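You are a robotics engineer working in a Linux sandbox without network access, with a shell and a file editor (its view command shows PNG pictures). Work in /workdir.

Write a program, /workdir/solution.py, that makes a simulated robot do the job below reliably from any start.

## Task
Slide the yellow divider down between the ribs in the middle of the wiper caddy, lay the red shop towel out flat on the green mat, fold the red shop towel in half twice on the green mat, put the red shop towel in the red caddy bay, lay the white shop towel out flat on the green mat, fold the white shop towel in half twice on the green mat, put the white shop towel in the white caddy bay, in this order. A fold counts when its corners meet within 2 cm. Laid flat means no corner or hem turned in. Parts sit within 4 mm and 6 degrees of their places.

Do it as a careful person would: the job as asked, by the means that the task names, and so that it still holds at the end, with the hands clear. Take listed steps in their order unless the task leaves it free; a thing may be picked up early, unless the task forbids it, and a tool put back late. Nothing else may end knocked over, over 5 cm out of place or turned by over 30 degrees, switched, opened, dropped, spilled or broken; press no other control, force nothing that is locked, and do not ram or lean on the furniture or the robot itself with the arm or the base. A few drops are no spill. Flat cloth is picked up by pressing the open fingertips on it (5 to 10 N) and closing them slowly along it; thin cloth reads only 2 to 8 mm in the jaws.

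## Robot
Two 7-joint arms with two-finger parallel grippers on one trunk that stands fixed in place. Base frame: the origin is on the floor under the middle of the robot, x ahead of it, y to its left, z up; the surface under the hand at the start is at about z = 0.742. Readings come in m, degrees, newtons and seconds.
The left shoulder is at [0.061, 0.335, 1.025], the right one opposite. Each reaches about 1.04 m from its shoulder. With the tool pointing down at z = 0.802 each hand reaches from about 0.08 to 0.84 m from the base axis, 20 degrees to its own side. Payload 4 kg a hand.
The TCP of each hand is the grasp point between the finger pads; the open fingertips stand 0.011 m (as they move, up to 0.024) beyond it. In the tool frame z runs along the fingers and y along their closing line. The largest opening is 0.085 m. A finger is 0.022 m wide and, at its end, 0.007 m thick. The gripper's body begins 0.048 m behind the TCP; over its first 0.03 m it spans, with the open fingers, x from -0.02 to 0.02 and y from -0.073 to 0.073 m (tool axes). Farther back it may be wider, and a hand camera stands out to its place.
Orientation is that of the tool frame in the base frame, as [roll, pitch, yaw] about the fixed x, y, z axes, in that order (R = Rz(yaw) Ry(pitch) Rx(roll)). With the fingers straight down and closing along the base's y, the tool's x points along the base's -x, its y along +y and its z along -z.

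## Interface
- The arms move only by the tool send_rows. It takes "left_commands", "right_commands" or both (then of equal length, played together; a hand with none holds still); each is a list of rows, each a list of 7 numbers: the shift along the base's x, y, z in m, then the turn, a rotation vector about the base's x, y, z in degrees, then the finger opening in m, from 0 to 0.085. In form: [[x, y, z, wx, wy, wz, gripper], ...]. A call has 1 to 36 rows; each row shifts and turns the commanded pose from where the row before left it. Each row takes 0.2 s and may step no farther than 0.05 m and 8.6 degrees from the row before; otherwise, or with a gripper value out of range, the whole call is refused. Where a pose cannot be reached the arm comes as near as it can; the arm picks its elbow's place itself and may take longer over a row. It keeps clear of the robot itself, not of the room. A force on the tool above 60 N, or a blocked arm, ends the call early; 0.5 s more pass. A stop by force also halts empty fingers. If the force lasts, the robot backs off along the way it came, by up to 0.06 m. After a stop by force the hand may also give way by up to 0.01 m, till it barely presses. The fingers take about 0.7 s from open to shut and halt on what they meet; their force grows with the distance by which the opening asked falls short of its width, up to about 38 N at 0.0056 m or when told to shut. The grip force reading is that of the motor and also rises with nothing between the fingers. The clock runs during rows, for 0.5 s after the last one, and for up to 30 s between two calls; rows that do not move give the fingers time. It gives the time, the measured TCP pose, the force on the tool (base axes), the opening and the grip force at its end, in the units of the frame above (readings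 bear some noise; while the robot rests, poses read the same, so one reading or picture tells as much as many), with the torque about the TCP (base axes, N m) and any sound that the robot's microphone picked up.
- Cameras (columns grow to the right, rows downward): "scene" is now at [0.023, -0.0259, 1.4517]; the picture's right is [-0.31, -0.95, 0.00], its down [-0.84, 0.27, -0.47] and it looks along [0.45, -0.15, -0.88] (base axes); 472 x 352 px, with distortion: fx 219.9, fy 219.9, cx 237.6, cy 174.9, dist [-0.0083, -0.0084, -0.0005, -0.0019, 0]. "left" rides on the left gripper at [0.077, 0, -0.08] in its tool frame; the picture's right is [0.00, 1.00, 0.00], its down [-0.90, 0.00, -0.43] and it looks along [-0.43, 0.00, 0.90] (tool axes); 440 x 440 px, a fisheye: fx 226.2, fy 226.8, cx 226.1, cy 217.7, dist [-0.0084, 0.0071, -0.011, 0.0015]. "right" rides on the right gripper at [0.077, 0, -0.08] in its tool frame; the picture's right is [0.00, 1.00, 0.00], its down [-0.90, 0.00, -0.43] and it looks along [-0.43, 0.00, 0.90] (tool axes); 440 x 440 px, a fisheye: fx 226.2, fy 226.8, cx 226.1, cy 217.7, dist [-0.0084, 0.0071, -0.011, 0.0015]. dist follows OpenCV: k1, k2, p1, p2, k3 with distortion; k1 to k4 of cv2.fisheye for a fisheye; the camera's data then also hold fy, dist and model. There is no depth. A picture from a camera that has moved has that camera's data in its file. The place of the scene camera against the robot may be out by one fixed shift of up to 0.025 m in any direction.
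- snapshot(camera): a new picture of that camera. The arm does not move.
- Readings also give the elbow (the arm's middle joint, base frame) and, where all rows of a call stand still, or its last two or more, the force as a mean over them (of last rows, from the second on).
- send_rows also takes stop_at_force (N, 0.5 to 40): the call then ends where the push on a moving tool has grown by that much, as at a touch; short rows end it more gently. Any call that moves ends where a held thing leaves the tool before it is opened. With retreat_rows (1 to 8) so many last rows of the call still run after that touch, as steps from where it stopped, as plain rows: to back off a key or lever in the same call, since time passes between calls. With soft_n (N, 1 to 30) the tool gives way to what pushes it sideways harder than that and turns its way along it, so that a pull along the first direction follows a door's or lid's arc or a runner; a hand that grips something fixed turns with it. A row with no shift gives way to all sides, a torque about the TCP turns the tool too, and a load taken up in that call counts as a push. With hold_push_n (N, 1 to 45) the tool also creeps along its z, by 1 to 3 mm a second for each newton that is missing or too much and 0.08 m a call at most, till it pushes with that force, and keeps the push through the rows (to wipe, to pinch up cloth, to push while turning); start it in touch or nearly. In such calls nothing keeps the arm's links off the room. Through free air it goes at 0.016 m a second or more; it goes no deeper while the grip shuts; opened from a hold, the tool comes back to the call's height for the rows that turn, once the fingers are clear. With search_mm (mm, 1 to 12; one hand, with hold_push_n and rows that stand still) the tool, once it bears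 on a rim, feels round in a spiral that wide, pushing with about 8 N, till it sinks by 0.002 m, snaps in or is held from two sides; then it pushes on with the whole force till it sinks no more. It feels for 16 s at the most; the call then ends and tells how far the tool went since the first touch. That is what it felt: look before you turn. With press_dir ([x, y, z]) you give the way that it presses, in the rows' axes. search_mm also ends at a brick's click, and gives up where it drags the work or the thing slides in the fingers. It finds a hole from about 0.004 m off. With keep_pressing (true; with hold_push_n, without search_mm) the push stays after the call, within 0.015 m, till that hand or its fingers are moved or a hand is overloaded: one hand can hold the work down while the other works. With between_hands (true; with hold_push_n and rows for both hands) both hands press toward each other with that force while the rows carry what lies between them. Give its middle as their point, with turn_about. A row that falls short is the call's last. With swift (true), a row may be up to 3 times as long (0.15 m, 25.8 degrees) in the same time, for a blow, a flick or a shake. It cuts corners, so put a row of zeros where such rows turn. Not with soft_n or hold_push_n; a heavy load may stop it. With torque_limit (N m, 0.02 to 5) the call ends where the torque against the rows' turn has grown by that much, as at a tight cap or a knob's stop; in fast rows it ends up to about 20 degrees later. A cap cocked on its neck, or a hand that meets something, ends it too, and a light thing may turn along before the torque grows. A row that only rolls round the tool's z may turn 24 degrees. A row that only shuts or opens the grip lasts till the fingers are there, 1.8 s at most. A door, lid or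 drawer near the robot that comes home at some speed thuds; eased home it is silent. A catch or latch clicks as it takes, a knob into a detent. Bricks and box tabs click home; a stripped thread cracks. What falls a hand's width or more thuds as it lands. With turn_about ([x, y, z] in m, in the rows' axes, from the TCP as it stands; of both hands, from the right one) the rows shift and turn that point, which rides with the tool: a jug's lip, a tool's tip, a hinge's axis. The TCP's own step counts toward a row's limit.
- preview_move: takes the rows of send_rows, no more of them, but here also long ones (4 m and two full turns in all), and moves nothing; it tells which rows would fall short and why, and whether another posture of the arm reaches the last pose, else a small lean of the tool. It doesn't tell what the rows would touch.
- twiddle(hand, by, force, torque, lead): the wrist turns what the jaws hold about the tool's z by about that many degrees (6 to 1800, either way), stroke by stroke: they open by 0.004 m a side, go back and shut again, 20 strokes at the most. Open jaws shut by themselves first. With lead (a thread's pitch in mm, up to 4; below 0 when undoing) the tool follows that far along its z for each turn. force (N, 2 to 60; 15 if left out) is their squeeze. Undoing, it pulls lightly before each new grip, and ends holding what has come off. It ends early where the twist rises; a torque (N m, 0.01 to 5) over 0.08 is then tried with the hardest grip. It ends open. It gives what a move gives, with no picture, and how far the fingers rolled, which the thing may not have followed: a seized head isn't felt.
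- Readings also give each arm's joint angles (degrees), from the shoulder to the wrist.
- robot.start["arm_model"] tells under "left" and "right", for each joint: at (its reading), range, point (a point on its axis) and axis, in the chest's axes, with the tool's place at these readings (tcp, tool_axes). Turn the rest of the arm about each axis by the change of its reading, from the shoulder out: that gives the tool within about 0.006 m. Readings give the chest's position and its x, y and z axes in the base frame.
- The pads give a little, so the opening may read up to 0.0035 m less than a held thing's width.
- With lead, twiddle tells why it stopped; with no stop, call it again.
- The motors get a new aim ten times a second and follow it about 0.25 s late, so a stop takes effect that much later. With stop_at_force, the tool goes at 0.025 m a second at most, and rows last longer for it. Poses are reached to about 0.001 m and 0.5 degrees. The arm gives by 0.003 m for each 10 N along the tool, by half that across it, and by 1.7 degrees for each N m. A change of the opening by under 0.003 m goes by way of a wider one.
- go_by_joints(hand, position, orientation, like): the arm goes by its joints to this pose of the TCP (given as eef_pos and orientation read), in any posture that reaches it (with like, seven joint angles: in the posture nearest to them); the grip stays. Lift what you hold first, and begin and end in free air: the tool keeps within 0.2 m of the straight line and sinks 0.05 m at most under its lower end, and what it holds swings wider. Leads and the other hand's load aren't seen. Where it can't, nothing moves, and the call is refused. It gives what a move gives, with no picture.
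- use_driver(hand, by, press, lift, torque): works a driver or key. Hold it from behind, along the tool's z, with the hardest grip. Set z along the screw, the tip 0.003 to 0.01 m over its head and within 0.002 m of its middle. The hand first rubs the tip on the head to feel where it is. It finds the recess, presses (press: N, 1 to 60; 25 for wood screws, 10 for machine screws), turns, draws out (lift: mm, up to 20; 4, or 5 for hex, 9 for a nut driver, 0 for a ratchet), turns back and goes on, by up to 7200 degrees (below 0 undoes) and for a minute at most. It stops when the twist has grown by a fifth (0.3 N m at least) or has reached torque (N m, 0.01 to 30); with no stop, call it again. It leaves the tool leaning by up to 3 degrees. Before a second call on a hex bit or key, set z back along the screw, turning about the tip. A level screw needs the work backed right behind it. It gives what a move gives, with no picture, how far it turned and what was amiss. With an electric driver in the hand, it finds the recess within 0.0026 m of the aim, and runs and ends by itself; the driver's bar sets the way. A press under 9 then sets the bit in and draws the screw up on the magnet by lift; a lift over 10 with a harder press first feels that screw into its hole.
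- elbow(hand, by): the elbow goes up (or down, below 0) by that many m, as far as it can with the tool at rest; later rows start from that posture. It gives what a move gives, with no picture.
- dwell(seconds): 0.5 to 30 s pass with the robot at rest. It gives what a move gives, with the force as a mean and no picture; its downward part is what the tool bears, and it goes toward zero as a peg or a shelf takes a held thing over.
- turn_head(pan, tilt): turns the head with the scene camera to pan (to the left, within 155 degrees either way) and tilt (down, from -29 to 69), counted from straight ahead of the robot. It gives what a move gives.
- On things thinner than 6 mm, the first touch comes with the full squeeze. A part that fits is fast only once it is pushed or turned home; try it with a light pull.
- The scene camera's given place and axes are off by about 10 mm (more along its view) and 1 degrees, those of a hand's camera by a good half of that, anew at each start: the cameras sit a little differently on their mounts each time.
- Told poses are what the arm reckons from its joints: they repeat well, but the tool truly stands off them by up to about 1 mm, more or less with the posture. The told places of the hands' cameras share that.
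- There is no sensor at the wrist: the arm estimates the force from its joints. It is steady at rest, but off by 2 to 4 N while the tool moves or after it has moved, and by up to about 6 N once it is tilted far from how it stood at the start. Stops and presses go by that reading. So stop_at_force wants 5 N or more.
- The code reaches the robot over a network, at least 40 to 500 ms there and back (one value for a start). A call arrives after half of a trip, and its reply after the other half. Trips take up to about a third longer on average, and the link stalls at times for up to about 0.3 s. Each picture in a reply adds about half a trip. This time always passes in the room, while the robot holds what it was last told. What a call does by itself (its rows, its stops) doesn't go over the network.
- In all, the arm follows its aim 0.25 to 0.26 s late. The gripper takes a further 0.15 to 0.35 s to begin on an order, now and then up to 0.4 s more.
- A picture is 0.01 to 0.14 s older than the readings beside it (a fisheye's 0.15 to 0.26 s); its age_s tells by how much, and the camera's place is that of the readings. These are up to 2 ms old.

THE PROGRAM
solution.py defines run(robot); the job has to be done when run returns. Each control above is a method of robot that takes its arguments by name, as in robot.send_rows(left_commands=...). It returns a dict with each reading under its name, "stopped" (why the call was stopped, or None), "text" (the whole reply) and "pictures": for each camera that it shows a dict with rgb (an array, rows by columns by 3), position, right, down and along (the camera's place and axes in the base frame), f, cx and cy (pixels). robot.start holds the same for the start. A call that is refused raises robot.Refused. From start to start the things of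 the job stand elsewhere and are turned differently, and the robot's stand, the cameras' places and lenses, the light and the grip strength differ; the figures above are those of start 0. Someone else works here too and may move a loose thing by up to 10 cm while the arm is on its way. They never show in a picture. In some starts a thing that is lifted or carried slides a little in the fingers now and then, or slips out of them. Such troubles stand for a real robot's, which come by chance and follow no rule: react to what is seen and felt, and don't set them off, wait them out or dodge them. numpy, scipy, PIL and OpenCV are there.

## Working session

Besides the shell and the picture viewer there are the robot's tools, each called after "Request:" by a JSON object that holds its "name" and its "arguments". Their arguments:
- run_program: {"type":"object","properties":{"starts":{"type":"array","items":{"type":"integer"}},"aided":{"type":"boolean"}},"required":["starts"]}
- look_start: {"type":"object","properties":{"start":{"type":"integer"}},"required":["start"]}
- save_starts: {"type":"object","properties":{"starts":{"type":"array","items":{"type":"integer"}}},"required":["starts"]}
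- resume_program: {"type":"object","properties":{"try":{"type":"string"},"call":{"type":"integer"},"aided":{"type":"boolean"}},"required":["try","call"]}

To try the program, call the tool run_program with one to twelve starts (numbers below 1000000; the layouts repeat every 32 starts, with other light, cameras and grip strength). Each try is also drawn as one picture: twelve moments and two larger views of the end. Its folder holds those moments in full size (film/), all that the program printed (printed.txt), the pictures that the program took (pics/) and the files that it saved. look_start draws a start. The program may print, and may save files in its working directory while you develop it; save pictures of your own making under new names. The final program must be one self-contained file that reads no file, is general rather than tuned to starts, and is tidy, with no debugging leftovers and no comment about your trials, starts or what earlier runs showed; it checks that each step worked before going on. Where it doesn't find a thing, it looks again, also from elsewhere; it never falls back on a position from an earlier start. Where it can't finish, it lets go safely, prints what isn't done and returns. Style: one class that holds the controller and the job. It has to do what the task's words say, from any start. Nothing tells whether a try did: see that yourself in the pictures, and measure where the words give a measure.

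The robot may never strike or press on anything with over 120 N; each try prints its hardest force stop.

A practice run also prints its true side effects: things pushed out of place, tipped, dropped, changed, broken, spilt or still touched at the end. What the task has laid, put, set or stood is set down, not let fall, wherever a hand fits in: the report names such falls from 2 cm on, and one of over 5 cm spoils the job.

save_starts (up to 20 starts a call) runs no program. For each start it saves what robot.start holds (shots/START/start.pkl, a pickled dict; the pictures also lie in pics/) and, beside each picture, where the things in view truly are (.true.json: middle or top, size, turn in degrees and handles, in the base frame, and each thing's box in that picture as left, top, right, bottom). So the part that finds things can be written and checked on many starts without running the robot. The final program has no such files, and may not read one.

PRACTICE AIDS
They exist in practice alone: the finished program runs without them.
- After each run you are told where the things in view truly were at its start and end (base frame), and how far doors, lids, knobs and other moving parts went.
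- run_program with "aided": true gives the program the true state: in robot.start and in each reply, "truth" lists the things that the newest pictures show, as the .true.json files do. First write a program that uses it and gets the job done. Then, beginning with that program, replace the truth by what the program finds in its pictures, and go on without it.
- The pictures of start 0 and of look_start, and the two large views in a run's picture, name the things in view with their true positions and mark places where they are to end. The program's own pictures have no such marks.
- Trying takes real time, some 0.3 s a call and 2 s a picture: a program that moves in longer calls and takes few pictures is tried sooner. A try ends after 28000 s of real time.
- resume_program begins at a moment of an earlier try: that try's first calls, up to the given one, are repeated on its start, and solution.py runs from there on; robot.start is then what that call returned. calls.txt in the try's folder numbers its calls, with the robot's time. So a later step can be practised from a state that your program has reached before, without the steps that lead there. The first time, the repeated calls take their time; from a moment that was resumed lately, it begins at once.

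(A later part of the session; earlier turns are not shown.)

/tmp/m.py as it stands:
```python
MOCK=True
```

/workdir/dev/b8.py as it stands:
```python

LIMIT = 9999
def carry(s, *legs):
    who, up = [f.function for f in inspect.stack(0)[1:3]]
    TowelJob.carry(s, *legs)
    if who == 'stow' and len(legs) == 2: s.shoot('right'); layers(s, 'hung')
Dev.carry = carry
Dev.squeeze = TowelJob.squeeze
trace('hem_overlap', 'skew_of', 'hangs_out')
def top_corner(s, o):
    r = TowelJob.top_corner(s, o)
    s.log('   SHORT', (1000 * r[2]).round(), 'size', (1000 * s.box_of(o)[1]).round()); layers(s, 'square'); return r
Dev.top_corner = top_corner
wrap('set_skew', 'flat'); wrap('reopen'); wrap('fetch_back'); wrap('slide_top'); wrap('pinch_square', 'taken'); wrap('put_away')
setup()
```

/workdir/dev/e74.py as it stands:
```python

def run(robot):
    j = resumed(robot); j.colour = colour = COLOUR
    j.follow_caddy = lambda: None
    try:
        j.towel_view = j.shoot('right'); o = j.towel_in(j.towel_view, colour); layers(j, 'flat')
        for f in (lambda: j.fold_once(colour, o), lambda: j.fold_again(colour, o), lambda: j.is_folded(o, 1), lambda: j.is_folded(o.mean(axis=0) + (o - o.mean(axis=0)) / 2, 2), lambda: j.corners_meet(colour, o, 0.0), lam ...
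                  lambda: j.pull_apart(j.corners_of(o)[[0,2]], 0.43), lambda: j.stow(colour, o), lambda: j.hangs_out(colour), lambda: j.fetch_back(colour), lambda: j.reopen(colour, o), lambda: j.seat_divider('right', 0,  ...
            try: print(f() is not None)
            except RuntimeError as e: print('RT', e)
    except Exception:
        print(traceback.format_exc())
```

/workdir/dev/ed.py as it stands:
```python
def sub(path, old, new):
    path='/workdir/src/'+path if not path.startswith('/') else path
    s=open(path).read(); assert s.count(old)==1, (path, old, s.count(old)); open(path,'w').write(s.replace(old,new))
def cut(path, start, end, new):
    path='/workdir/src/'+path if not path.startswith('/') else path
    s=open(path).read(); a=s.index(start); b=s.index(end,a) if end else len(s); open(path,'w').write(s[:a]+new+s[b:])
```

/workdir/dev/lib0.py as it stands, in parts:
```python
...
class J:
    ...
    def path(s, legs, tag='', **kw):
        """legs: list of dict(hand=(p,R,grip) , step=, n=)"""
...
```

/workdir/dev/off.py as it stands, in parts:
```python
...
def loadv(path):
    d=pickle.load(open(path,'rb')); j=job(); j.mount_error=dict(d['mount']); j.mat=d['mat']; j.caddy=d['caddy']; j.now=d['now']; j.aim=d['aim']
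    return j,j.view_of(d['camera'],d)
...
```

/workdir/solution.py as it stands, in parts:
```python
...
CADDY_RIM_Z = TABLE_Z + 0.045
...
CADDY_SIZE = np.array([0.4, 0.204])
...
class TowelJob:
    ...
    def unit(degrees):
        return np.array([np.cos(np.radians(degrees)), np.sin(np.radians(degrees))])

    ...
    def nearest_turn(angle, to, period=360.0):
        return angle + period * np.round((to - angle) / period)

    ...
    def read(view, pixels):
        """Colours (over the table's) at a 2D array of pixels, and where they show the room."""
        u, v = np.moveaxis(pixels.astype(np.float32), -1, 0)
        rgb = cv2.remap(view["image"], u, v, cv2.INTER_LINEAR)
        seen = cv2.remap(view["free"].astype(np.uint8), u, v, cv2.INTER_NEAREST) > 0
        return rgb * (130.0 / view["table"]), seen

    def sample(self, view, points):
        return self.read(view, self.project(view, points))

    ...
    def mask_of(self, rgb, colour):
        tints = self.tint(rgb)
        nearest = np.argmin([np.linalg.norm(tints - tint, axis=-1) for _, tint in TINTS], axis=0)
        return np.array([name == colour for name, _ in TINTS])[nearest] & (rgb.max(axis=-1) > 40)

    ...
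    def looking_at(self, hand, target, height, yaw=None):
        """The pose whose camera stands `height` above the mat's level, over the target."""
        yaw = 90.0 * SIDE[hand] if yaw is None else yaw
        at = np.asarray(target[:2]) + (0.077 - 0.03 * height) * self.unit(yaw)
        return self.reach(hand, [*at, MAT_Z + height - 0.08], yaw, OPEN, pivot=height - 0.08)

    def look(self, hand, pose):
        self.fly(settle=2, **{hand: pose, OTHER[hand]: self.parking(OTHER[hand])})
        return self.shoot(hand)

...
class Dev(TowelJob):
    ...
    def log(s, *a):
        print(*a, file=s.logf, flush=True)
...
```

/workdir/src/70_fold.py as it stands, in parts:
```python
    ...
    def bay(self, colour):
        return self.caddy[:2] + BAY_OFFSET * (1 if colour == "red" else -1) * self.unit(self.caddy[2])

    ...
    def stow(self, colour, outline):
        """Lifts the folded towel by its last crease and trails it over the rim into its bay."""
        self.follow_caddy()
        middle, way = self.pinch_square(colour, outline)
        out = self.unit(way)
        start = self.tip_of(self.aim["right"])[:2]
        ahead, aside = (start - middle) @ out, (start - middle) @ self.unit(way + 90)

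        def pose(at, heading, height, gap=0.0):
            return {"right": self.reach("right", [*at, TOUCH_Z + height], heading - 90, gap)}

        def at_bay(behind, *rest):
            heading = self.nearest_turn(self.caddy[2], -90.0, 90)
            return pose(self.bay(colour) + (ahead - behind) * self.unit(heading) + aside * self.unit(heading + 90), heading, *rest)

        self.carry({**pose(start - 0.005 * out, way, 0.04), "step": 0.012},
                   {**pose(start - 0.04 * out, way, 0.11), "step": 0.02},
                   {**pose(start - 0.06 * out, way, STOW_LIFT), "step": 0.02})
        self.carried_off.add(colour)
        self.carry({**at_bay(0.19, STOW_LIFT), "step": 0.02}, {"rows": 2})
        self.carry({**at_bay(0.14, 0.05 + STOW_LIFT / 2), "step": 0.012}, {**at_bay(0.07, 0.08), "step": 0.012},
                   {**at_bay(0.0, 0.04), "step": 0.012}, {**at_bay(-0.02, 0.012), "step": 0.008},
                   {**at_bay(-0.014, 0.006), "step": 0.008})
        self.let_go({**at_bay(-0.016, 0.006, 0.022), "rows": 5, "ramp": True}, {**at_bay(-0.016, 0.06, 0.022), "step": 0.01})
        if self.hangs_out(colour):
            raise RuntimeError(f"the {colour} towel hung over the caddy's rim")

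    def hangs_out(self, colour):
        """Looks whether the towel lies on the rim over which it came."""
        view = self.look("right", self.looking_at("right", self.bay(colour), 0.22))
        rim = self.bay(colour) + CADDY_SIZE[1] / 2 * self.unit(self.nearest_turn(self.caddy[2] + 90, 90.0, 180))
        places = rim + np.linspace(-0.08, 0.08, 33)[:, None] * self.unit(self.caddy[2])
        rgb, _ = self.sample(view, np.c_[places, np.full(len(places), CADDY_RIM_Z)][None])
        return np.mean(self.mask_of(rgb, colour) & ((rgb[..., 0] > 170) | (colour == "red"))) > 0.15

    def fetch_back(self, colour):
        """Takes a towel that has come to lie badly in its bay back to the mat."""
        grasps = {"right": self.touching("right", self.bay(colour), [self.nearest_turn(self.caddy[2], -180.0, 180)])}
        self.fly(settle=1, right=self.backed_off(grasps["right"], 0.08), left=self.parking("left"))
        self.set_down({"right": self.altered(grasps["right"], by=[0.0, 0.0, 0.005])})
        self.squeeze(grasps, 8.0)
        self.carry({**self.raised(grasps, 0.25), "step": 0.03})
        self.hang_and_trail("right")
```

View /workdir/pics/m.png

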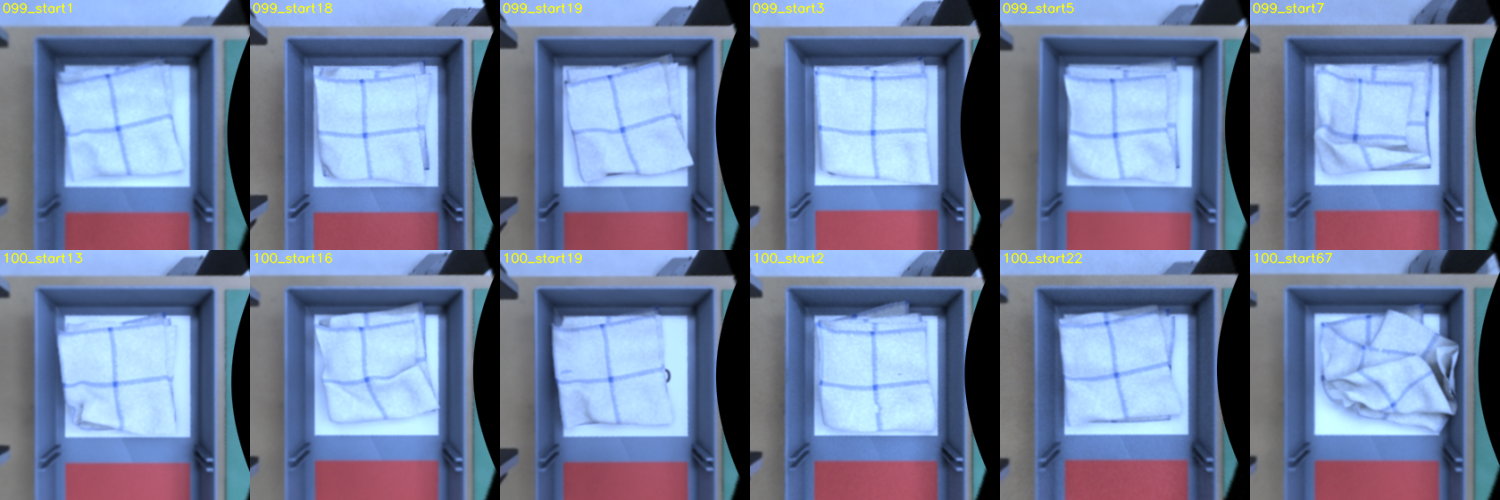

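```bash
cd /workdir && cat > /tmp/e.py <<'E'
import sys; sys.path.insert(0,'dev')
from ed import *
cut('70_fold.py','    def hangs_out(','    def fetch_back(','''    def covers_wall(self, view, colour):
        """Whether the towel hides the dark inner face of the wall over which it came into its bay."""
        wall = self.bay(colour) + (CADDY_SIZE[1] / 2 - 0.004) * self.unit(self.nearest_turn(self.caddy[2] + 90, 90.0, 180))
        places = wall + np.linspace(-0.08, 0.08, 33)[:, None] * self.unit(self.caddy[2])
        rgb, _ = self.sample(view, np.c_[places, np.full(len(places), CADDY_RIM_Z - 0.024)][None])
        return np.mean(self.mask_of(rgb, colour) & ((rgb[..., 0] > 95) | (colour == "red"))) > 0.15

''')
sub('70_fold.py','''        if self.hangs_out(colour):
            raise RuntimeError(f"the {colour} towel hung over the caddy's rim")''','''        if self.covers_wall(self.look("right", self.looking_at("right", self.bay(colour), 0.22)), colour):
            raise RuntimeError(f"the {colour} towel hung on the caddy's wall")''')
E
python3 /tmp/e.py; cat > /tmp/w.py <<'E'
import sys,re; sys.path.insert(0,'dev')
from off import *
for d in sorted(glob.glob('runs/09[89]_*')+glob.glob('runs/100_*')):
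    L=open(d+'/log.txt').read().split('\n')
    for i,l in enumerate(L):
        if '>> hangs_out' in l:
            col='red' if 'red' in l else 'white'
            n=next(int(re.match(r"\[(\d+)\]",m).group(1)) for m in L[i::-1] if 'shoot right look' in m)
            j,v=loadv(glob.glob(f'{d}/v{n:04d}_*')[0]); print(d[5:],int(j.covers_wall(v,col)),end='; ')
E
python3 /tmp/w.py; sed -i "s/'hangs_out'/'covers_wall'/" dev/b8.py; sed -i "s/ lambda: j.smooth_pleat('left'), lambda: j.holds_two_layers('left'),//; s/lambda: j.hangs_out(colour)/lambda: j.covers_wall(j.towel_view, colour)/" dev/e74.py; ./mk.sh dev/state.py dev/b4.py dev/b8.py dev/e74.py dev/args.py /tmp/m.py && python3 dev/mock.py runs/070_start1/v0078* 2>&1 | grep -v '^\[' | cut -c1-160 | tail -24 | tr '\n' '|'; cat src/*.py > solution.py; python3 -c "import solution; print('ok')"; python3 -m pyflakes solution.py 2>&1 | head; cat src/90_run.py; sed -n '/def pinch_strip/,/def fold_again/p' solution.py; cp -r src src_v23
```

```text
098_start65 0; 098_start71 0; 098_start72 0; 098_start73 0; 098_start78 0; 098_start79 1; 098_start82 0; 098_start86 0; 098_start87 1; 099_start1 0; 099_start18 0; 099_start19 0; 099_start3 0; 099_start5 0; 099_start7 0; 100_start1 0; 100_start13 0; 100_start16 0; 100_start17 0; 100_start19 0; 100_start2 0; 100_start22 0; 100_start5 0; 100_start67 1; 100_start7 0; 10|True|True|True|True|True|True|False|False|True|RT the red towel was not where it had been seen|False|False|True|False|True|RT the divider is not in the hand|mock time 181|ok
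python3.13: No module named pyflakes


def run(robot):
    TowelJob(robot).work()
    def pinch_strip(self, colour, outline, ends, twist):
        """Pinches a strip at both ends of a line across it. A pinch is sure only of the layer that it touches,
        so the left hand leans and sets the edges of its fingertips on the rim of the lower one."""
        grasps = self.line_grasps(outline, ends, (HEM_INSET, CREASE_INSET), SECOND_FOLD, twist)
        self.hover(colour, outline, grasps)
        self.set_down(grasps)
        self.move({**grasps, "rows": 1})
        missing = np.clip(HEM_OVERLAP - self.hem_overlap(grasps["left"]), -0.008, 0.008)
        grasps["left"] = self.altered(grasps["left"], by=missing * self.unit(grasps["left"][3]))
        self.take_up(outline, grasps)

    def fold_again(self, colour, outline):
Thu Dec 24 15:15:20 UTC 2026
```

```bash
cd /workdir && cat src/*.py > /tmp/plain.py && cmp /tmp/plain.py solution.py && python3 -c "import solution; print(solution.TIME_LIMIT)" && wc -l solution.py && nproc
```

```text
930.0
1644 solution.py
2
```

Request:
{"name": "run_program", "arguments": {"starts": [96,97,98,101,103,104,110,111,114,118,119,126], "aided": false}}

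```text
start 96: the program ran to its end; ended at 621 s after 227 calls; force stops 0; side effects: none; picture: runs/101_start96/film.png
truly, at the start (base frame, m): yellow divider middle [0.709, -0.208, 0.774], turned -84.0 degrees; red shop towel middle [0.43, 0.181, 0.754], its own corners [[0.352, 0.239, 0.746], [0.381, 0.156, 0.766], [0.532, 0.128, 0.741], [0.481, 0.27, 0.741]], 28% lying open; green mat top [0.483, -0.14, 0.742], turned -90.0 degrees; red caddy bay top [0.62, -0.475, 0.744], turned -90.0 degrees; white shop towel middle [0.657, 0.178, 0.751], its own corners [[0.567, 0.087, 0.741], [0.718, 0.078, 0.741], [0.767, 0.245, 0.741], [0.629, 0.257, 0.759]], 33% lying open; white caddy bay top [0.42, -0.475, 0.744], turned -90.0 degrees; divider rest middle [0.709, -0.208, 0.751], turned -84.0 degrees; wiper caddy middle [0.52, -0.475, 0.762], turned -90.0 degrees
truly, at the end (base frame, m): yellow divider middle [0.518, -0.473, 0.774], turned -90.0 degrees; red shop towel middle [0.623, -0.482, 0.749], its own corners [[0.547, -0.414, 0.745], [0.566, -0.406, 0.745], [0.568, -0.399, 0.745], [0.575, -0.397, 0.746]], 26% lying open; green mat top [0.483, -0.14, 0.742], turned -90.0 degrees; red caddy bay top [0.618, -0.474, 0.744], turned -90.0 degrees; white shop towel middle [0.411, -0.494, 0.748], its own corners [[0.327, -0.423, 0.745], [0.335, -0.429, 0.747], [0.346, -0.423, 0.747], [0.341, -0.427, 0.747]], 26% lying open; white caddy bay top [0.418, -0.474, 0.744], turned -90.0 degrees; wiper caddy middle [0.518, -0.474, 0.762], turned -90.0 degrees
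The job is done.

start 97: the program ran to its end; ended at 605 s after 225 calls; force stops 0; side effects: none; picture: runs/101_start97/film.png
truly, at the start (base frame, m): yellow divider middle [0.764, -0.128, 0.774], turned -91.0 degrees; red shop towel middle [0.404, 0.232, 0.754], its own corners [[0.333, 0.3, 0.747], [0.352, 0.215, 0.766], [0.497, 0.167, 0.741], [0.465, 0.313, 0.741]], 27% lying open; green mat top [0.483, -0.09, 0.742], turned -90.0 degrees; red caddy bay top [0.62, -0.425, 0.744], turned -90.0 degrees; white shop towel middle [0.653, 0.291, 0.751], its own corners [[0.562, 0.201, 0.741], [0.713, 0.191, 0.741], [0.751, 0.347, 0.741], [0.627, 0.369, 0.76]], 33% lying open; white caddy bay top [0.42, -0.425, 0.744], turned -90.0 degrees; wiper caddy middle [0.52, -0.425, 0.762], turned -90.0 degrees
truly, at the end (base frame, m): yellow divider middle [0.52, -0.425, 0.774], turned -90.0 degrees; red shop towel middle [0.618, -0.431, 0.748], its own corners [[0.532, -0.371, 0.745], [0.553, -0.359, 0.745], [0.555, -0.353, 0.745], [0.554, -0.352, 0.746]], 27% lying open; green mat top [0.483, -0.09, 0.742], turned -90.0 degrees; red caddy bay top [0.62, -0.425, 0.744], turned -90.0 degrees; white shop towel middle [0.408, -0.443, 0.749], its own corners [[0.325, -0.379, 0.745], [0.34, -0.377, 0.747], [0.335, -0.376, 0.748], [0.325, -0.394, 0.745]], 25% lying open; white caddy bay top [0.42, -0.425, 0.744], turned -90.0 degrees; wiper caddy middle [0.52, -0.425, 0.762], turned -90.0 degrees
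The job is done.

start 98: the program ran to its end; ended at 981 s after 348 calls; force stops 0; side effects: none; picture: runs/101_start98/film.png
truly, at the start (base frame, m): yellow divider middle [0.849, -0.037, 0.774], turned -89.0 degrees; red shop towel middle [0.525, 0.362, 0.754], its own corners [[0.449, 0.425, 0.747], [0.475, 0.34, 0.766], [0.622, 0.302, 0.741], [0.58, 0.447, 0.741]], 27% lying open; green mat top [0.583, -0.04, 0.742], turned -90.0 degrees; red caddy bay top [0.72, -0.375, 0.744], turned -90.0 degrees; white shop towel middle [0.758, 0.327, 0.751], its own corners [[0.697, 0.214, 0.742], [0.844, 0.247, 0.741], [0.827, 0.402, 0.74], [0.708, 0.395, 0.759]], 33% lying open; white caddy bay top [0.52, -0.375, 0.744], turned -90.0 degrees; wiper caddy middle [0.62, -0.375, 0.762], turned -90.0 degrees; divider rest middle [0.849, -0.037, 0.751], turned -89.0 degrees
truly, at the end (base frame, m): yellow divider middle [0.62, -0.375, 0.774], turned -90.0 degrees; red shop towel middle [0.721, -0.388, 0.75], its own corners [[0.638, -0.317, 0.745], [0.659, -0.317, 0.745], [0.662, -0.307, 0.745], [0.672, -0.303, 0.748]], 25% lying open; green mat top [0.583, -0.04, 0.742], turned -90.0 degrees; red caddy bay top [0.72, -0.375, 0.744], turned -90.0 degrees; white shop towel middle [0.527, -0.08, 0.748], its own corners [[0.443, -0.025, 0.743], [0.452, -0.012, 0.746], [0.46, -0.009, 0.743], [0.455, -0.012, 0.743]], 26% lying open; white caddy bay top [0.52, -0.375, 0.744], turned -90.0 degrees; wiper caddy middle [0.62, -0.375, 0.762], turned -90.0 degrees
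The white towel does not lie neatly and is spread again.
Not done: spreading, folding and stowing the white towel

start 101: the program ran to its end; ended at 700 s after 268 calls; force stops 0; side effects: none; picture: runs/101_start101/film.png
truly, at the start (base frame, m): yellow divider middle [0.79, -0.019, 0.774], turned -86.0 degrees; red shop towel middle [0.454, 0.328, 0.754], its own corners [[0.39, 0.403, 0.747], [0.4, 0.315, 0.767], [0.539, 0.252, 0.741], [0.523, 0.401, 0.741]], 27% lying open; green mat top [0.533, -0.04, 0.742], turned -90.0 degrees; red caddy bay top [0.67, -0.375, 0.744], turned -90.0 degrees; white shop towel middle [0.745, 0.324, 0.751], its own corners [[0.643, 0.249, 0.741], [0.788, 0.216, 0.741], [0.852, 0.365, 0.741], [0.729, 0.408, 0.76]], 33% lying open; white caddy bay top [0.47, -0.375, 0.744], turned -90.0 degrees; wiper caddy middle [0.57, -0.375, 0.762], turned -90.0 degrees
truly, at the end (base frame, m): yellow divider middle [0.57, -0.376, 0.774], turned -90.0 degrees; red shop towel middle [0.664, -0.381, 0.752], its own corners [[0.583, -0.342, 0.746], [0.624, -0.313, 0.745], [0.577, -0.323, 0.745], [0.577, -0.317, 0.745]], 26% lying open; green mat top [0.533, -0.04, 0.742], turned -90.0 degrees; red caddy bay top [0.67, -0.375, 0.744], turned -90.0 degrees; white shop towel middle [0.464, -0.391, 0.747], its own corners [[0.38, -0.326, 0.745], [0.38, -0.332, 0.746], [0.389, -0.326, 0.748], [0.391, -0.328, 0.749]], 26% lying open; white caddy bay top [0.47, -0.375, 0.744], turned -90.0 degrees; wiper caddy middle [0.57, -0.375, 0.762], turned -90.0 degrees
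The job is done.

start 103: the program ran to its end; ended at 967 s after 406 calls; force stops 0; side effects: none; picture: runs/101_start103/film.png
truly, at the start (base frame, m): yellow divider middle [0.864, -0.214, 0.774], turned -97.0 degrees; red shop towel middle [0.503, 0.275, 0.754], its own corners [[0.449, 0.359, 0.749], [0.448, 0.27, 0.767], [0.577, 0.188, 0.741], [0.581, 0.339, 0.741]], 27% lying open; green mat top [0.583, -0.09, 0.742], turned -90.0 degrees; red caddy bay top [0.72, -0.425, 0.744], turned -90.0 degrees; white shop towel middle [0.78, 0.275, 0.751], its own corners [[0.687, 0.188, 0.741], [0.838, 0.175, 0.741], [0.879, 0.33, 0.741], [0.754, 0.355, 0.759]], 33% lying open; white caddy bay top [0.52, -0.425, 0.744], turned -90.0 degrees
truly, at the end (base frame, m): yellow divider middle [0.62, -0.424, 0.774], turned -90.0 degrees; red shop towel middle [0.714, -0.428, 0.749], its own corners [[0.63, -0.376, 0.746], [0.634, -0.369, 0.745], [0.642, -0.364, 0.745], [0.634, -0.36, 0.745]], 26% lying open; green mat top [0.583, -0.09, 0.742], turned -90.0 degrees; red caddy bay top [0.72, -0.425, 0.744], turned -90.0 degrees; white shop towel middle [0.652, -0.066, 0.749], its own corners [[0.492, 0.018, 0.759], [0.73, 0.105, 0.755], [0.621, -0.121, 0.757], [0.581, -0.218, 0.751]], 61% lying open; white caddy bay top [0.52, -0.425, 0.744], turned -90.0 degrees; wiper caddy middle [0.62, -0.425, 0.762], turned -90.0 degrees
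Taking up the red towel again: the red towel was not where it had been seen
Spreading the white towel again: the white towel was not where it had been seen
Spreading the white towel again: the white towel was not where it had been seen
Spreading the white towel again: the white towel was not where it had been seen
Taking up the white towel again: the white towel was not where it had been seen
The white towel does not lie neatly and is spread again.
Taking up the white towel again: the white towel was not where it had been seen
Spreading the white towel again: the white towel was not where it had been seen
Spreading the white towel again: the white towel was not where it had been seen
Taking up the white towel again: the white towel was not where it had been seen
The white towel does not lie neatly and is spread again.
Taking up the white towel again: the white towel was not where it had been seen
Not done: spreading, folding and stowing the white towel

start 104: the program ran to its end; ended at 808 s after 297 calls; force stops 0; side effects: none; picture: runs/101_start104/film.png
truly, at the start (base frame, m): yellow divider middle [0.854, -0.209, 0.774], turned -92.0 degrees; red shop towel middle [0.518, 0.114, 0.754], its own corners [[0.467, 0.198, 0.747], [0.463, 0.11, 0.767], [0.59, 0.025, 0.741], [0.598, 0.176, 0.741]], 28% lying open; green mat top [0.583, -0.19, 0.742], turned -90.0 degrees; red caddy bay top [0.72, -0.525, 0.744], turned -90.0 degrees; white shop towel middle [0.782, 0.15, 0.751], its own corners [[0.675, 0.08, 0.741], [0.819, 0.039, 0.741], [0.889, 0.185, 0.741], [0.771, 0.233, 0.76]], 33% lying open; white caddy bay top [0.52, -0.525, 0.744], turned -90.0 degrees
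truly, at the end (base frame, m): yellow divider middle [0.621, -0.525, 0.774], turned -90.0 degrees; red shop towel middle [0.719, -0.533, 0.749], its own corners [[0.625, -0.479, 0.745], [0.642, -0.467, 0.745], [0.646, -0.471, 0.748], [0.666, -0.483, 0.747]], 26% lying open; green mat top [0.583, -0.19, 0.742], turned -90.0 degrees; red caddy bay top [0.72, -0.525, 0.744], turned -90.0 degrees; white shop towel middle [0.508, -0.537, 0.748], its own corners [[0.425, -0.481, 0.755], [0.429, -0.469, 0.755], [0.425, -0.486, 0.754], [0.427, -0.492, 0.753]], 26% lying open; white caddy bay top [0.52, -0.525, 0.744], turned -90.0 degrees; wiper caddy middle [0.62, -0.525, 0.762], turned -90.0 degrees
The job is done.

start 110: the program ran to its end; ended at 716 s after 263 calls; force stops 0; side effects: none; picture: runs/101_start110/film.png
truly, at the start (base frame, m): yellow divider middle [0.775, 0.025, 0.774], turned -104.0 degrees; red shop towel middle [0.444, 0.369, 0.754], its own corners [[0.36, 0.42, 0.747], [0.396, 0.34, 0.767], [0.549, 0.323, 0.741], [0.487, 0.46, 0.741]], 27% lying open; green mat top [0.532, 0.01, 0.742], turned -90.0 degrees; red caddy bay top [0.67, -0.325, 0.744], turned -90.0 degrees; white shop towel middle [0.734, 0.416, 0.751], its own corners [[0.71, 0.291, 0.741], [0.839, 0.365, 0.741], [0.785, 0.519, 0.741], [0.664, 0.467, 0.76]], 34% lying open; white caddy bay top [0.47, -0.325, 0.744], turned -90.0 degrees; wiper caddy middle [0.57, -0.325, 0.762], turned -90.0 degrees; divider rest middle [0.775, 0.025, 0.751], turned -104.0 degrees
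truly, at the end (base frame, m): yellow divider middle [0.571, -0.325, 0.774], turned -90.0 degrees; red shop towel middle [0.668, -0.326, 0.749], its own corners [[0.593, -0.259, 0.747], [0.597, -0.256, 0.745], [0.602, -0.25, 0.745], [0.618, -0.244, 0.749]], 26% lying open; green mat top [0.532, 0.01, 0.742], turned -90.0 degrees; red caddy bay top [0.67, -0.325, 0.744], turned -90.0 degrees; white shop towel middle [0.463, -0.325, 0.747], its own corners [[0.375, -0.257, 0.751], [0.383, -0.261, 0.75], [0.398, -0.253, 0.75], [0.393, -0.258, 0.752]], 27% lying open; white caddy bay top [0.47, -0.325, 0.744], turned -90.0 degrees; wiper caddy middle [0.57, -0.325, 0.762], turned -90.0 degrees
Trouble with fitting the divider: stopped in row 1 (right hand): the held thing left the tool; the commanded pose is now the measured one
The job is done.

start 111: the program ran to its end; ended at 939 s after 356 calls; force stops 0; side effects: none; picture: runs/101_start111/film.png
truly, at the start (base frame, m): yellow divider middle [0.788, -0.223, 0.774], turned -115.0 degrees; red shop towel middle [0.486, 0.179, 0.754], its own corners [[0.412, 0.244, 0.747], [0.435, 0.159, 0.767], [0.582, 0.117, 0.741], [0.544, 0.263, 0.741]], 27% lying open; green mat top [0.533, -0.14, 0.742], turned -90.0 degrees; red caddy bay top [0.67, -0.475, 0.744], turned -90.0 degrees; white shop towel middle [0.759, 0.221, 0.751], its own corners [[0.714, 0.101, 0.742], [0.855, 0.154, 0.741], [0.826, 0.315, 0.741], [0.701, 0.283, 0.76]], 34% lying open; white caddy bay top [0.47, -0.475, 0.744], turned -90.0 degrees; wiper caddy middle [0.57, -0.475, 0.762], turned -90.0 degrees; divider rest middle [0.788, -0.223, 0.751], turned -115.0 degrees
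truly, at the end (base frame, m): yellow divider middle [0.571, -0.475, 0.774], turned -90.0 degrees; red shop towel middle [0.517, -0.09, 0.744], its own corners [[0.374, -0.255, 0.744], [0.671, -0.224, 0.744], [0.64, 0.071, 0.742], [0.379, 0.041, 0.744]], 93% lying open; green mat top [0.533, -0.14, 0.742], turned -90.0 degrees; red caddy bay top [0.67, -0.475, 0.744], turned -90.0 degrees; white shop towel middle [0.759, 0.221, 0.751], its own corners [[0.714, 0.101, 0.742], [0.855, 0.154, 0.741], [0.826, 0.315, 0.741], [0.701, 0.283, 0.76]], 34% lying open; white caddy bay top [0.47, -0.475, 0.744], turned -90.0 degrees; wiper caddy middle [0.57, -0.475, 0.762], turned -90.0 degrees
Taking up the red towel again: the red towel no longer lay flat
The red towel does not lie neatly and is spread again.
The corners of the red towel do not meet, so it is spread again.
The red towel does not lie neatly and is spread again.
Not done: spreading, folding and stowing the red towel; spreading, folding and stowing the white towel

start 114: the program ran to its end; ended at 935 s after 358 calls; force stops 0; side effects: none; picture: runs/101_start114/film.png
truly, at the start (base frame, m): yellow divider middle [0.799, -0.27, 0.774], turned -96.0 degrees; red shop towel middle [0.477, 0.166, 0.754], its own corners [[0.423, 0.249, 0.747], [0.422, 0.16, 0.767], [0.553, 0.081, 0.741], [0.555, 0.232, 0.741]], 27% lying open; green mat top [0.533, -0.19, 0.742], turned -90.0 degrees; red caddy bay top [0.67, -0.525, 0.744], turned -90.0 degrees; white shop towel middle [0.716, 0.172, 0.751], its own corners [[0.666, 0.054, 0.742], [0.808, 0.1, 0.741], [0.796, 0.272, 0.741], [0.66, 0.238, 0.759]], 33% lying open; white caddy bay top [0.47, -0.525, 0.744], turned -90.0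 degrees; wiper caddy middle [0.57, -0.525, 0.762], turned -90.0 degrees; divider rest middle [0.799, -0.27, 0.751], turned -96.0 degrees
truly, at the end (base frame, m): yellow divider middle [0.571, -0.526, 0.774], turned -90.0 degrees; red shop towel middle [0.673, -0.531, 0.748], its own corners [[0.593, -0.481, 0.745], [0.598, -0.461, 0.747], [0.595, -0.449, 0.745], [0.604, -0.478, 0.745]], 29% lying open; green mat top [0.533, -0.19, 0.742], turned -90.0 degrees; red caddy bay top [0.67, -0.525, 0.744], turned -90.0 degrees; white shop towel middle [0.522, -0.086, 0.747], its own corners [[0.444, -0.019, 0.744], [0.446, -0.014, 0.747], [0.446, -0.026, 0.745], [0.45, -0.023, 0.746]], 26% lying open; white caddy bay top [0.47, -0.525, 0.744], turned -90.0 degrees; wiper caddy middle [0.57, -0.525, 0.762], turned -90.0 degrees
The red towel does not lie neatly and is spread again.
Not done: spreading, folding and stowing the white towel

start 118: the program ran to its end; ended at 994 s after 401 calls; force stops 0; side effects: none; picture: runs/101_start118/film.png
truly, at the start (base frame, m): yellow divider middle [0.761, -0.142, 0.774], turned -76.0 degrees; red shop towel middle [0.42, 0.328, 0.754], its own corners [[0.362, 0.408, 0.748], [0.365, 0.32, 0.767], [0.499, 0.246, 0.741], [0.496, 0.395, 0.741]], 27% lying open; green mat top [0.483, -0.04, 0.742], turned -90.0 degrees; red caddy bay top [0.62, -0.375, 0.744], turned -90.0 degrees; white shop towel middle [0.683, 0.33, 0.751], its own corners [[0.642, 0.209, 0.741], [0.78, 0.265, 0.741], [0.752, 0.429, 0.741], [0.624, 0.389, 0.76]], 33% lying open; white caddy bay top [0.42, -0.375, 0.744], turned -90.0 degrees; wiper caddy middle [0.52, -0.375, 0.762], turned -90.0 degrees; divider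 rest middle [0.761, -0.142, 0.751], turned -76.0 degrees
truly, at the end (base frame, m): yellow divider middle [0.52, -0.376, 0.774], turned -90.0 degrees; red shop towel middle [0.483, -0.038, 0.744], its own corners [[0.635, -0.179, 0.744], [0.357, -0.19, 0.743], [0.336, 0.094, 0.746], [0.626, 0.113, 0.743]], 94% lying open; green mat top [0.483, -0.04, 0.742], turned -90.0 degrees; red caddy bay top [0.62, -0.375, 0.744], turned -90.0 degrees; white shop towel middle [0.683, 0.33, 0.751], its own corners [[0.642, 0.209, 0.741], [0.78, 0.265, 0.741], [0.752, 0.429, 0.741], [0.624, 0.389, 0.76]], 33% lying open; white caddy bay top [0.42, -0.375, 0.744], turned -90.0 degrees; wiper caddy middle [0.52, -0.375, 0.762], turned -90.0 degrees
Trouble with fitting the divider: stopped in row 6 (left hand): the held thing left the tool; the commanded pose is now the measured one
Trouble with fitting the divider: the divider is not in the hand
The red towel does not lie neatly and is spread again.
Spreading the red towel again: the cloth could not be carried there
Taking up the red towel again: the red towel no longer lay flat
The red towel does not lie neatly and is spread again.
Taking up the red towel again: the red towel no longer lay flat
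The red towel does not lie neatly and is spread again.
Not done: spreading, folding and stowing the red towel; spreading, folding and stowing the white towel

start 119: the program ran to its end; ended at 945 s after 367 calls; force stops 0; side effects: none; picture: runs/101_start119/film.png
truly, at the start (base frame, m): yellow divider middle [0.757, -0.262, 0.774], turned -88.0 degrees; red shop towel middle [0.445, 0.105, 0.754], its own corners [[0.377, 0.176, 0.748], [0.392, 0.089, 0.767], [0.535, 0.034, 0.741], [0.509, 0.183, 0.741]], 27% lying open; green mat top [0.483, -0.19, 0.742], turned -90.0 degrees; red caddy bay top [0.62, -0.525, 0.744], turned -90.0 degrees; white shop towel middle [0.675, 0.201, 0.751], its own corners [[0.592, 0.104, 0.741], [0.742, 0.106, 0.741], [0.775, 0.268, 0.741], [0.641, 0.278, 0.76]], 33% lying open; white caddy bay top [0.42, -0.525, 0.744], turned -90.0 degrees; wiper caddy middle [0.52, -0.525, 0.762], turned -90.0 degrees; divider rest middle [0.757, -0.262, 0.751], turned -88.0 degrees
truly, at the end (base frame, m): yellow divider middle [0.521, -0.525, 0.774], turned -90.0 degrees; red shop towel middle [0.62, -0.534, 0.749], its own corners [[0.543, -0.463, 0.746], [0.554, -0.456, 0.745], [0.556, -0.457, 0.747], [0.573, -0.453, 0.746]], 26% lying open; green mat top [0.483, -0.19, 0.742], turned -90.0 degrees; red caddy bay top [0.62, -0.525, 0.744], turned -90.0 degrees; white shop towel middle [0.569, -0.208, 0.752], its own corners [[0.447, -0.296, 0.746], [0.514, -0.212, 0.749], [0.499, -0.174, 0.744], [0.573, -0.031, 0.743]], 36% lying open; white caddy bay top [0.42, -0.525, 0.744], turned -90.0 degrees; wiper caddy middle [0.52, -0.525, 0.762], turned -90.0 degrees
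The corners of the white towel do not meet, so it is spread again.
The white towel does not lie neatly and is spread again.
Not done: spreading, folding and stowing the white towel

start 126: the program ran to its end; ended at 663 s after 290 calls; force stops 0; side effects: none; picture: runs/101_start126/film.png
truly, at the start (base frame, m): yellow divider middle [0.862, -0.088, 0.774], turned -101.0 degrees; red shop towel middle [0.525, 0.301, 0.754], its own corners [[0.461, 0.376, 0.747], [0.471, 0.288, 0.767], [0.61, 0.225, 0.741], [0.594, 0.375, 0.741]], 27% lying open; green mat top [0.583, 0.01, 0.742], turned -90.0 degrees; red caddy bay top [0.72, -0.325, 0.744], turned -90.0 degrees; white shop towel middle [0.767, 0.351, 0.751], its own corners [[0.676, 0.262, 0.741], [0.829, 0.25, 0.741], [0.868, 0.409, 0.741], [0.739, 0.43, 0.76]], 33% lying open; white caddy bay top [0.52, -0.325, 0.744], turned -90.0 degrees; wiper caddy middle [0.62, -0.325, 0.762], turned -90.0 degrees; divider rest middle [0.862, -0.088, 0.751], turned -101.0 degrees
truly, at the end (base frame, m): yellow divider middle [0.62, -0.325, 0.774], turned -90.0 degrees; red shop towel middle [0.716, -0.332, 0.748], its own corners [[0.64, -0.265, 0.748], [0.65, -0.262, 0.745], [0.658, -0.257, 0.745], [0.646, -0.254, 0.745]], 26% lying open; green mat top [0.583, 0.01, 0.742], turned -90.0 degrees; red caddy bay top [0.72, -0.325, 0.744], turned -90.0 degrees; white shop towel middle [0.517, -0.339, 0.749], its own corners [[0.436, -0.273, 0.745], [0.46, -0.257, 0.747], [0.428, -0.282, 0.746], [0.444, -0.28, 0.747]], 27% lying open; white caddy bay top [0.52, -0.325, 0.744], turned -90.0 degrees; wiper caddy middle [0.62, -0.325, 0.762], turned -90.0 degrees
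The job is done.
```

```bash
cd /workdir && cp solution.py solution_tested.py && python3 - <<'E'
import numpy as np, itertools
C={
'96r':[[0.547,-0.414],[0.566,-0.406],[0.568,-0.399],[0.575,-0.397]],'96w':[[0.327,-0.423],[0.335,-0.429],[0.346,-0.423],[0.341,-0.427]],
'97r':[[0.532,-0.371],[0.553,-0.359],[0.555,-0.353],[0.554,-0.352]],'97w':[[0.325,-0.379],[0.34,-0.377],[0.335,-0.376],[0.325,-0.394]],
'101r':[[0.583,-0.342],[0.624,-0.313],[0.577,-0.323],[0.577,-0.317]],'101w':[[0.38,-0.326],[0.38,-0.332],[0.389,-0.326],[0.391,-0.328]],
'104r':[[0.625,-0.479],[0.642,-0.467],[0.646,-0.471],[0.666,-0.483]],'104w':[[0.425,-0.481],[0.429,-0.469],[0.425,-0.486],[0.427,-0.492]],
'110r':[[0.593,-0.259],[0.597,-0.256],[0.602,-0.25],[0.618,-0.244]],'110w':[[0.375,-0.257],[0.383,-0.261],[0.398,-0.253],[0.393,-0.258]],
'126r':[[0.64,-0.265],[0.65,-0.262],[0.658,-0.257],[0.646,-0.254]],'126w':[[0.436,-0.273],[0.46,-0.257],[0.428,-0.282],[0.444,-0.28]],
'98r':[[0.638,-0.317],[0.659,-0.317],[0.662,-0.307],[0.672,-0.303]],'98w(mat)':[[0.443,-0.025],[0.452,-0.012],[0.46,-0.009],[0.455,-0.012]],
'103r':[[0.63,-0.376],[0.634,-0.369],[0.642,-0.364],[0.634,-0.36]],
'114r':[[0.593,-0.481],[0.598,-0.461],[0.595,-0.449],[0.604,-0.478]],'114w(mat)':[[0.444,-0.019],[0.446,-0.014],[0.446,-0.026],[0.45,-0.023]],
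'119r':[[0.543,-0.463],[0.554,-0.456],[0.556,-0.457],[0.573,-0.453]]}
for k,c in C.items():
    c=np.array(c); print(k, round(1000*max(np.linalg.norm(a-b) for a,b in itertools.combinations(c,2))))
E
grep -n "TIME_LIMIT" src/*.py; grep -n "was not where it had been seen" -B22 src/*.py | head -120
```

```text
96r 33
96w 19
97r 29
97w 23
101r 50
101w 12
104r 41
104w 23
110r 29
110w 23
126r 20
126w 41
98r 37
98w(mat) 23
103r 17
114r 32
114w(mat) 12
119r 32
src/00_head.py:95:TIME_LIMIT = 930.0
src/60_spread.py:65:        if self.now["t"] > TIME_LIMIT:
src/41_divider.py-31-            cost = abs(askew) + 0.1 * tilt + 100 * offset + 2 * (hand == "left") + 3 * (abs(yaw) > 180) + 100 * (abs(final) > 285)
src/41_divider.py-32-            if not choices or cost < min(choices)[0]:
src/41_divider.py-33-                beyond = max(self.overreach(hand, self.turned(self.holding(plate[0], yaw, tilt, offset), tip, plate[0])),
src/41_divider.py-34-                             self.overreach(hand, self.holding(slot, final, tilt, offset)))
src/41_divider.py-35-                choices.append((cost + 4000 * max(beyond - 0.006, 0.0) + 300 * beyond, hand, yaw, tilt, offset))
src/41_divider.py-36-        return min(choices)[1:]
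src/41_divider.py-37-
src/41_divider.py-38-    def grip(self, hand, pose, width=DIVIDER_SIZE[1]):
src/41_divider.py-39-        """Shuts the jaws on the divider with their full force."""
src/41_divider.py-40-        for _ in range(3):
src/41_divider.py-41-            self.attempt({hand: self.altered(pose, gap=0.0), "rows": 3})
src/41_divider.py-42-            if -0.0035 < self.gap(hand) - width < 0.0015 and self.now[hand + "_grasp_force"] > 15:
src/41_divider.py-43-                return
src/41_divider.py-44-            self.let_go({hand: self.altered(pose, gap=width + 0.01), "rows": 2})
src/41_divider.py-45-        raise RuntimeError("the jaws did not close on the divider")
src/41_divider.py-46-
src/41_divider.py-47-    def come_over(self, hand, pose, plate):
src/41_divider.py-48-        """Brings the hand close over its pose on the divider; gives the plate as seen from there."""
src/41_divider.py-49-        over = self.altered(pose, by=np.r_[-0.012 * self.unit(self.bearing(pose[:2])), 0.045])
src/41_divider.py-50-        self.fly(settle=2, **{hand: over, OTHER[hand]: self.parking(OTHER[hand])})
src/41_divider.py-51-        seen, share = self.fit_divider([self.shoot(hand)], plate, STANDING)
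src/41_divider.py-52-        if share < 0.7 or np.linalg.norm(seen[0] - plate[0]) > 0.008:
src/41_divider.py:53:            raise RuntimeError("the divider was not where it had been seen")
--
src/60_spread.py-49-        """Presses the open fingertips of one or both hands on the cloth and draws them together.
src/60_spread.py-50-        A hand that stays empty tries once more, farther in and harder."""
src/60_spread.py-51-        self.set_down(grasps)
src/60_spread.py-52-        self.squeeze(grasps, push, drift)
src/60_spread.py-53-        again = {hand: self.altered(pose, by=0.006 * self.unit(self.bearing(outline.mean(axis=0) - pose[:2])))
src/60_spread.py-54-                 for hand, pose in grasps.items() if self.gap(hand) < 0.001}
src/60_spread.py-55-        if again:
src/60_spread.py-56-            self.let_go({**self.raised(again, 0.02), "step": 0.02},
src/60_spread.py-57-                        {**{hand: self.altered(pose, by=[0.0, 0.0, 0.02]) for hand, pose in again.items()}, "rows": 3})
src/60_spread.py-58-            self.set_down(again)
src/60_spread.py-59-            self.squeeze(again, push + 4, drift)
src/60_spread.py-60-        if min(map(self.gap, grasps)) < 0.001:
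src/60_spread.py-61-            raise RuntimeError("a pinch caught nothing")
src/60_spread.py-62-
src/60_spread.py-63-    def hover(self, colour, outline, poses):
src/60_spread.py-64-        """Brings the hands over these poses, and looks whether the towel has been moved meanwhile."""
src/60_spread.py-65-        if self.now["t"] > TIME_LIMIT:
src/60_spread.py-66-            raise TimeoutError
src/60_spread.py-67-        self.fly(settle=1, **{hand: self.backed_off(poses[hand], 0.06) if hand in poses else self.parking(hand) for hand in HANDS})
src/60_spread.py-68-        middle = outline.mean(axis=0)
src/60_spread.py-69-        if np.linalg.norm(middle - self.doubted) > 0.004 and not self.still_there(next(iter(poses)), colour, outline):
src/60_spread.py-70-            self.doubted = middle
src/60_spread.py:71:            raise RuntimeError(f"the {colour} towel was not where it had been seen")
```

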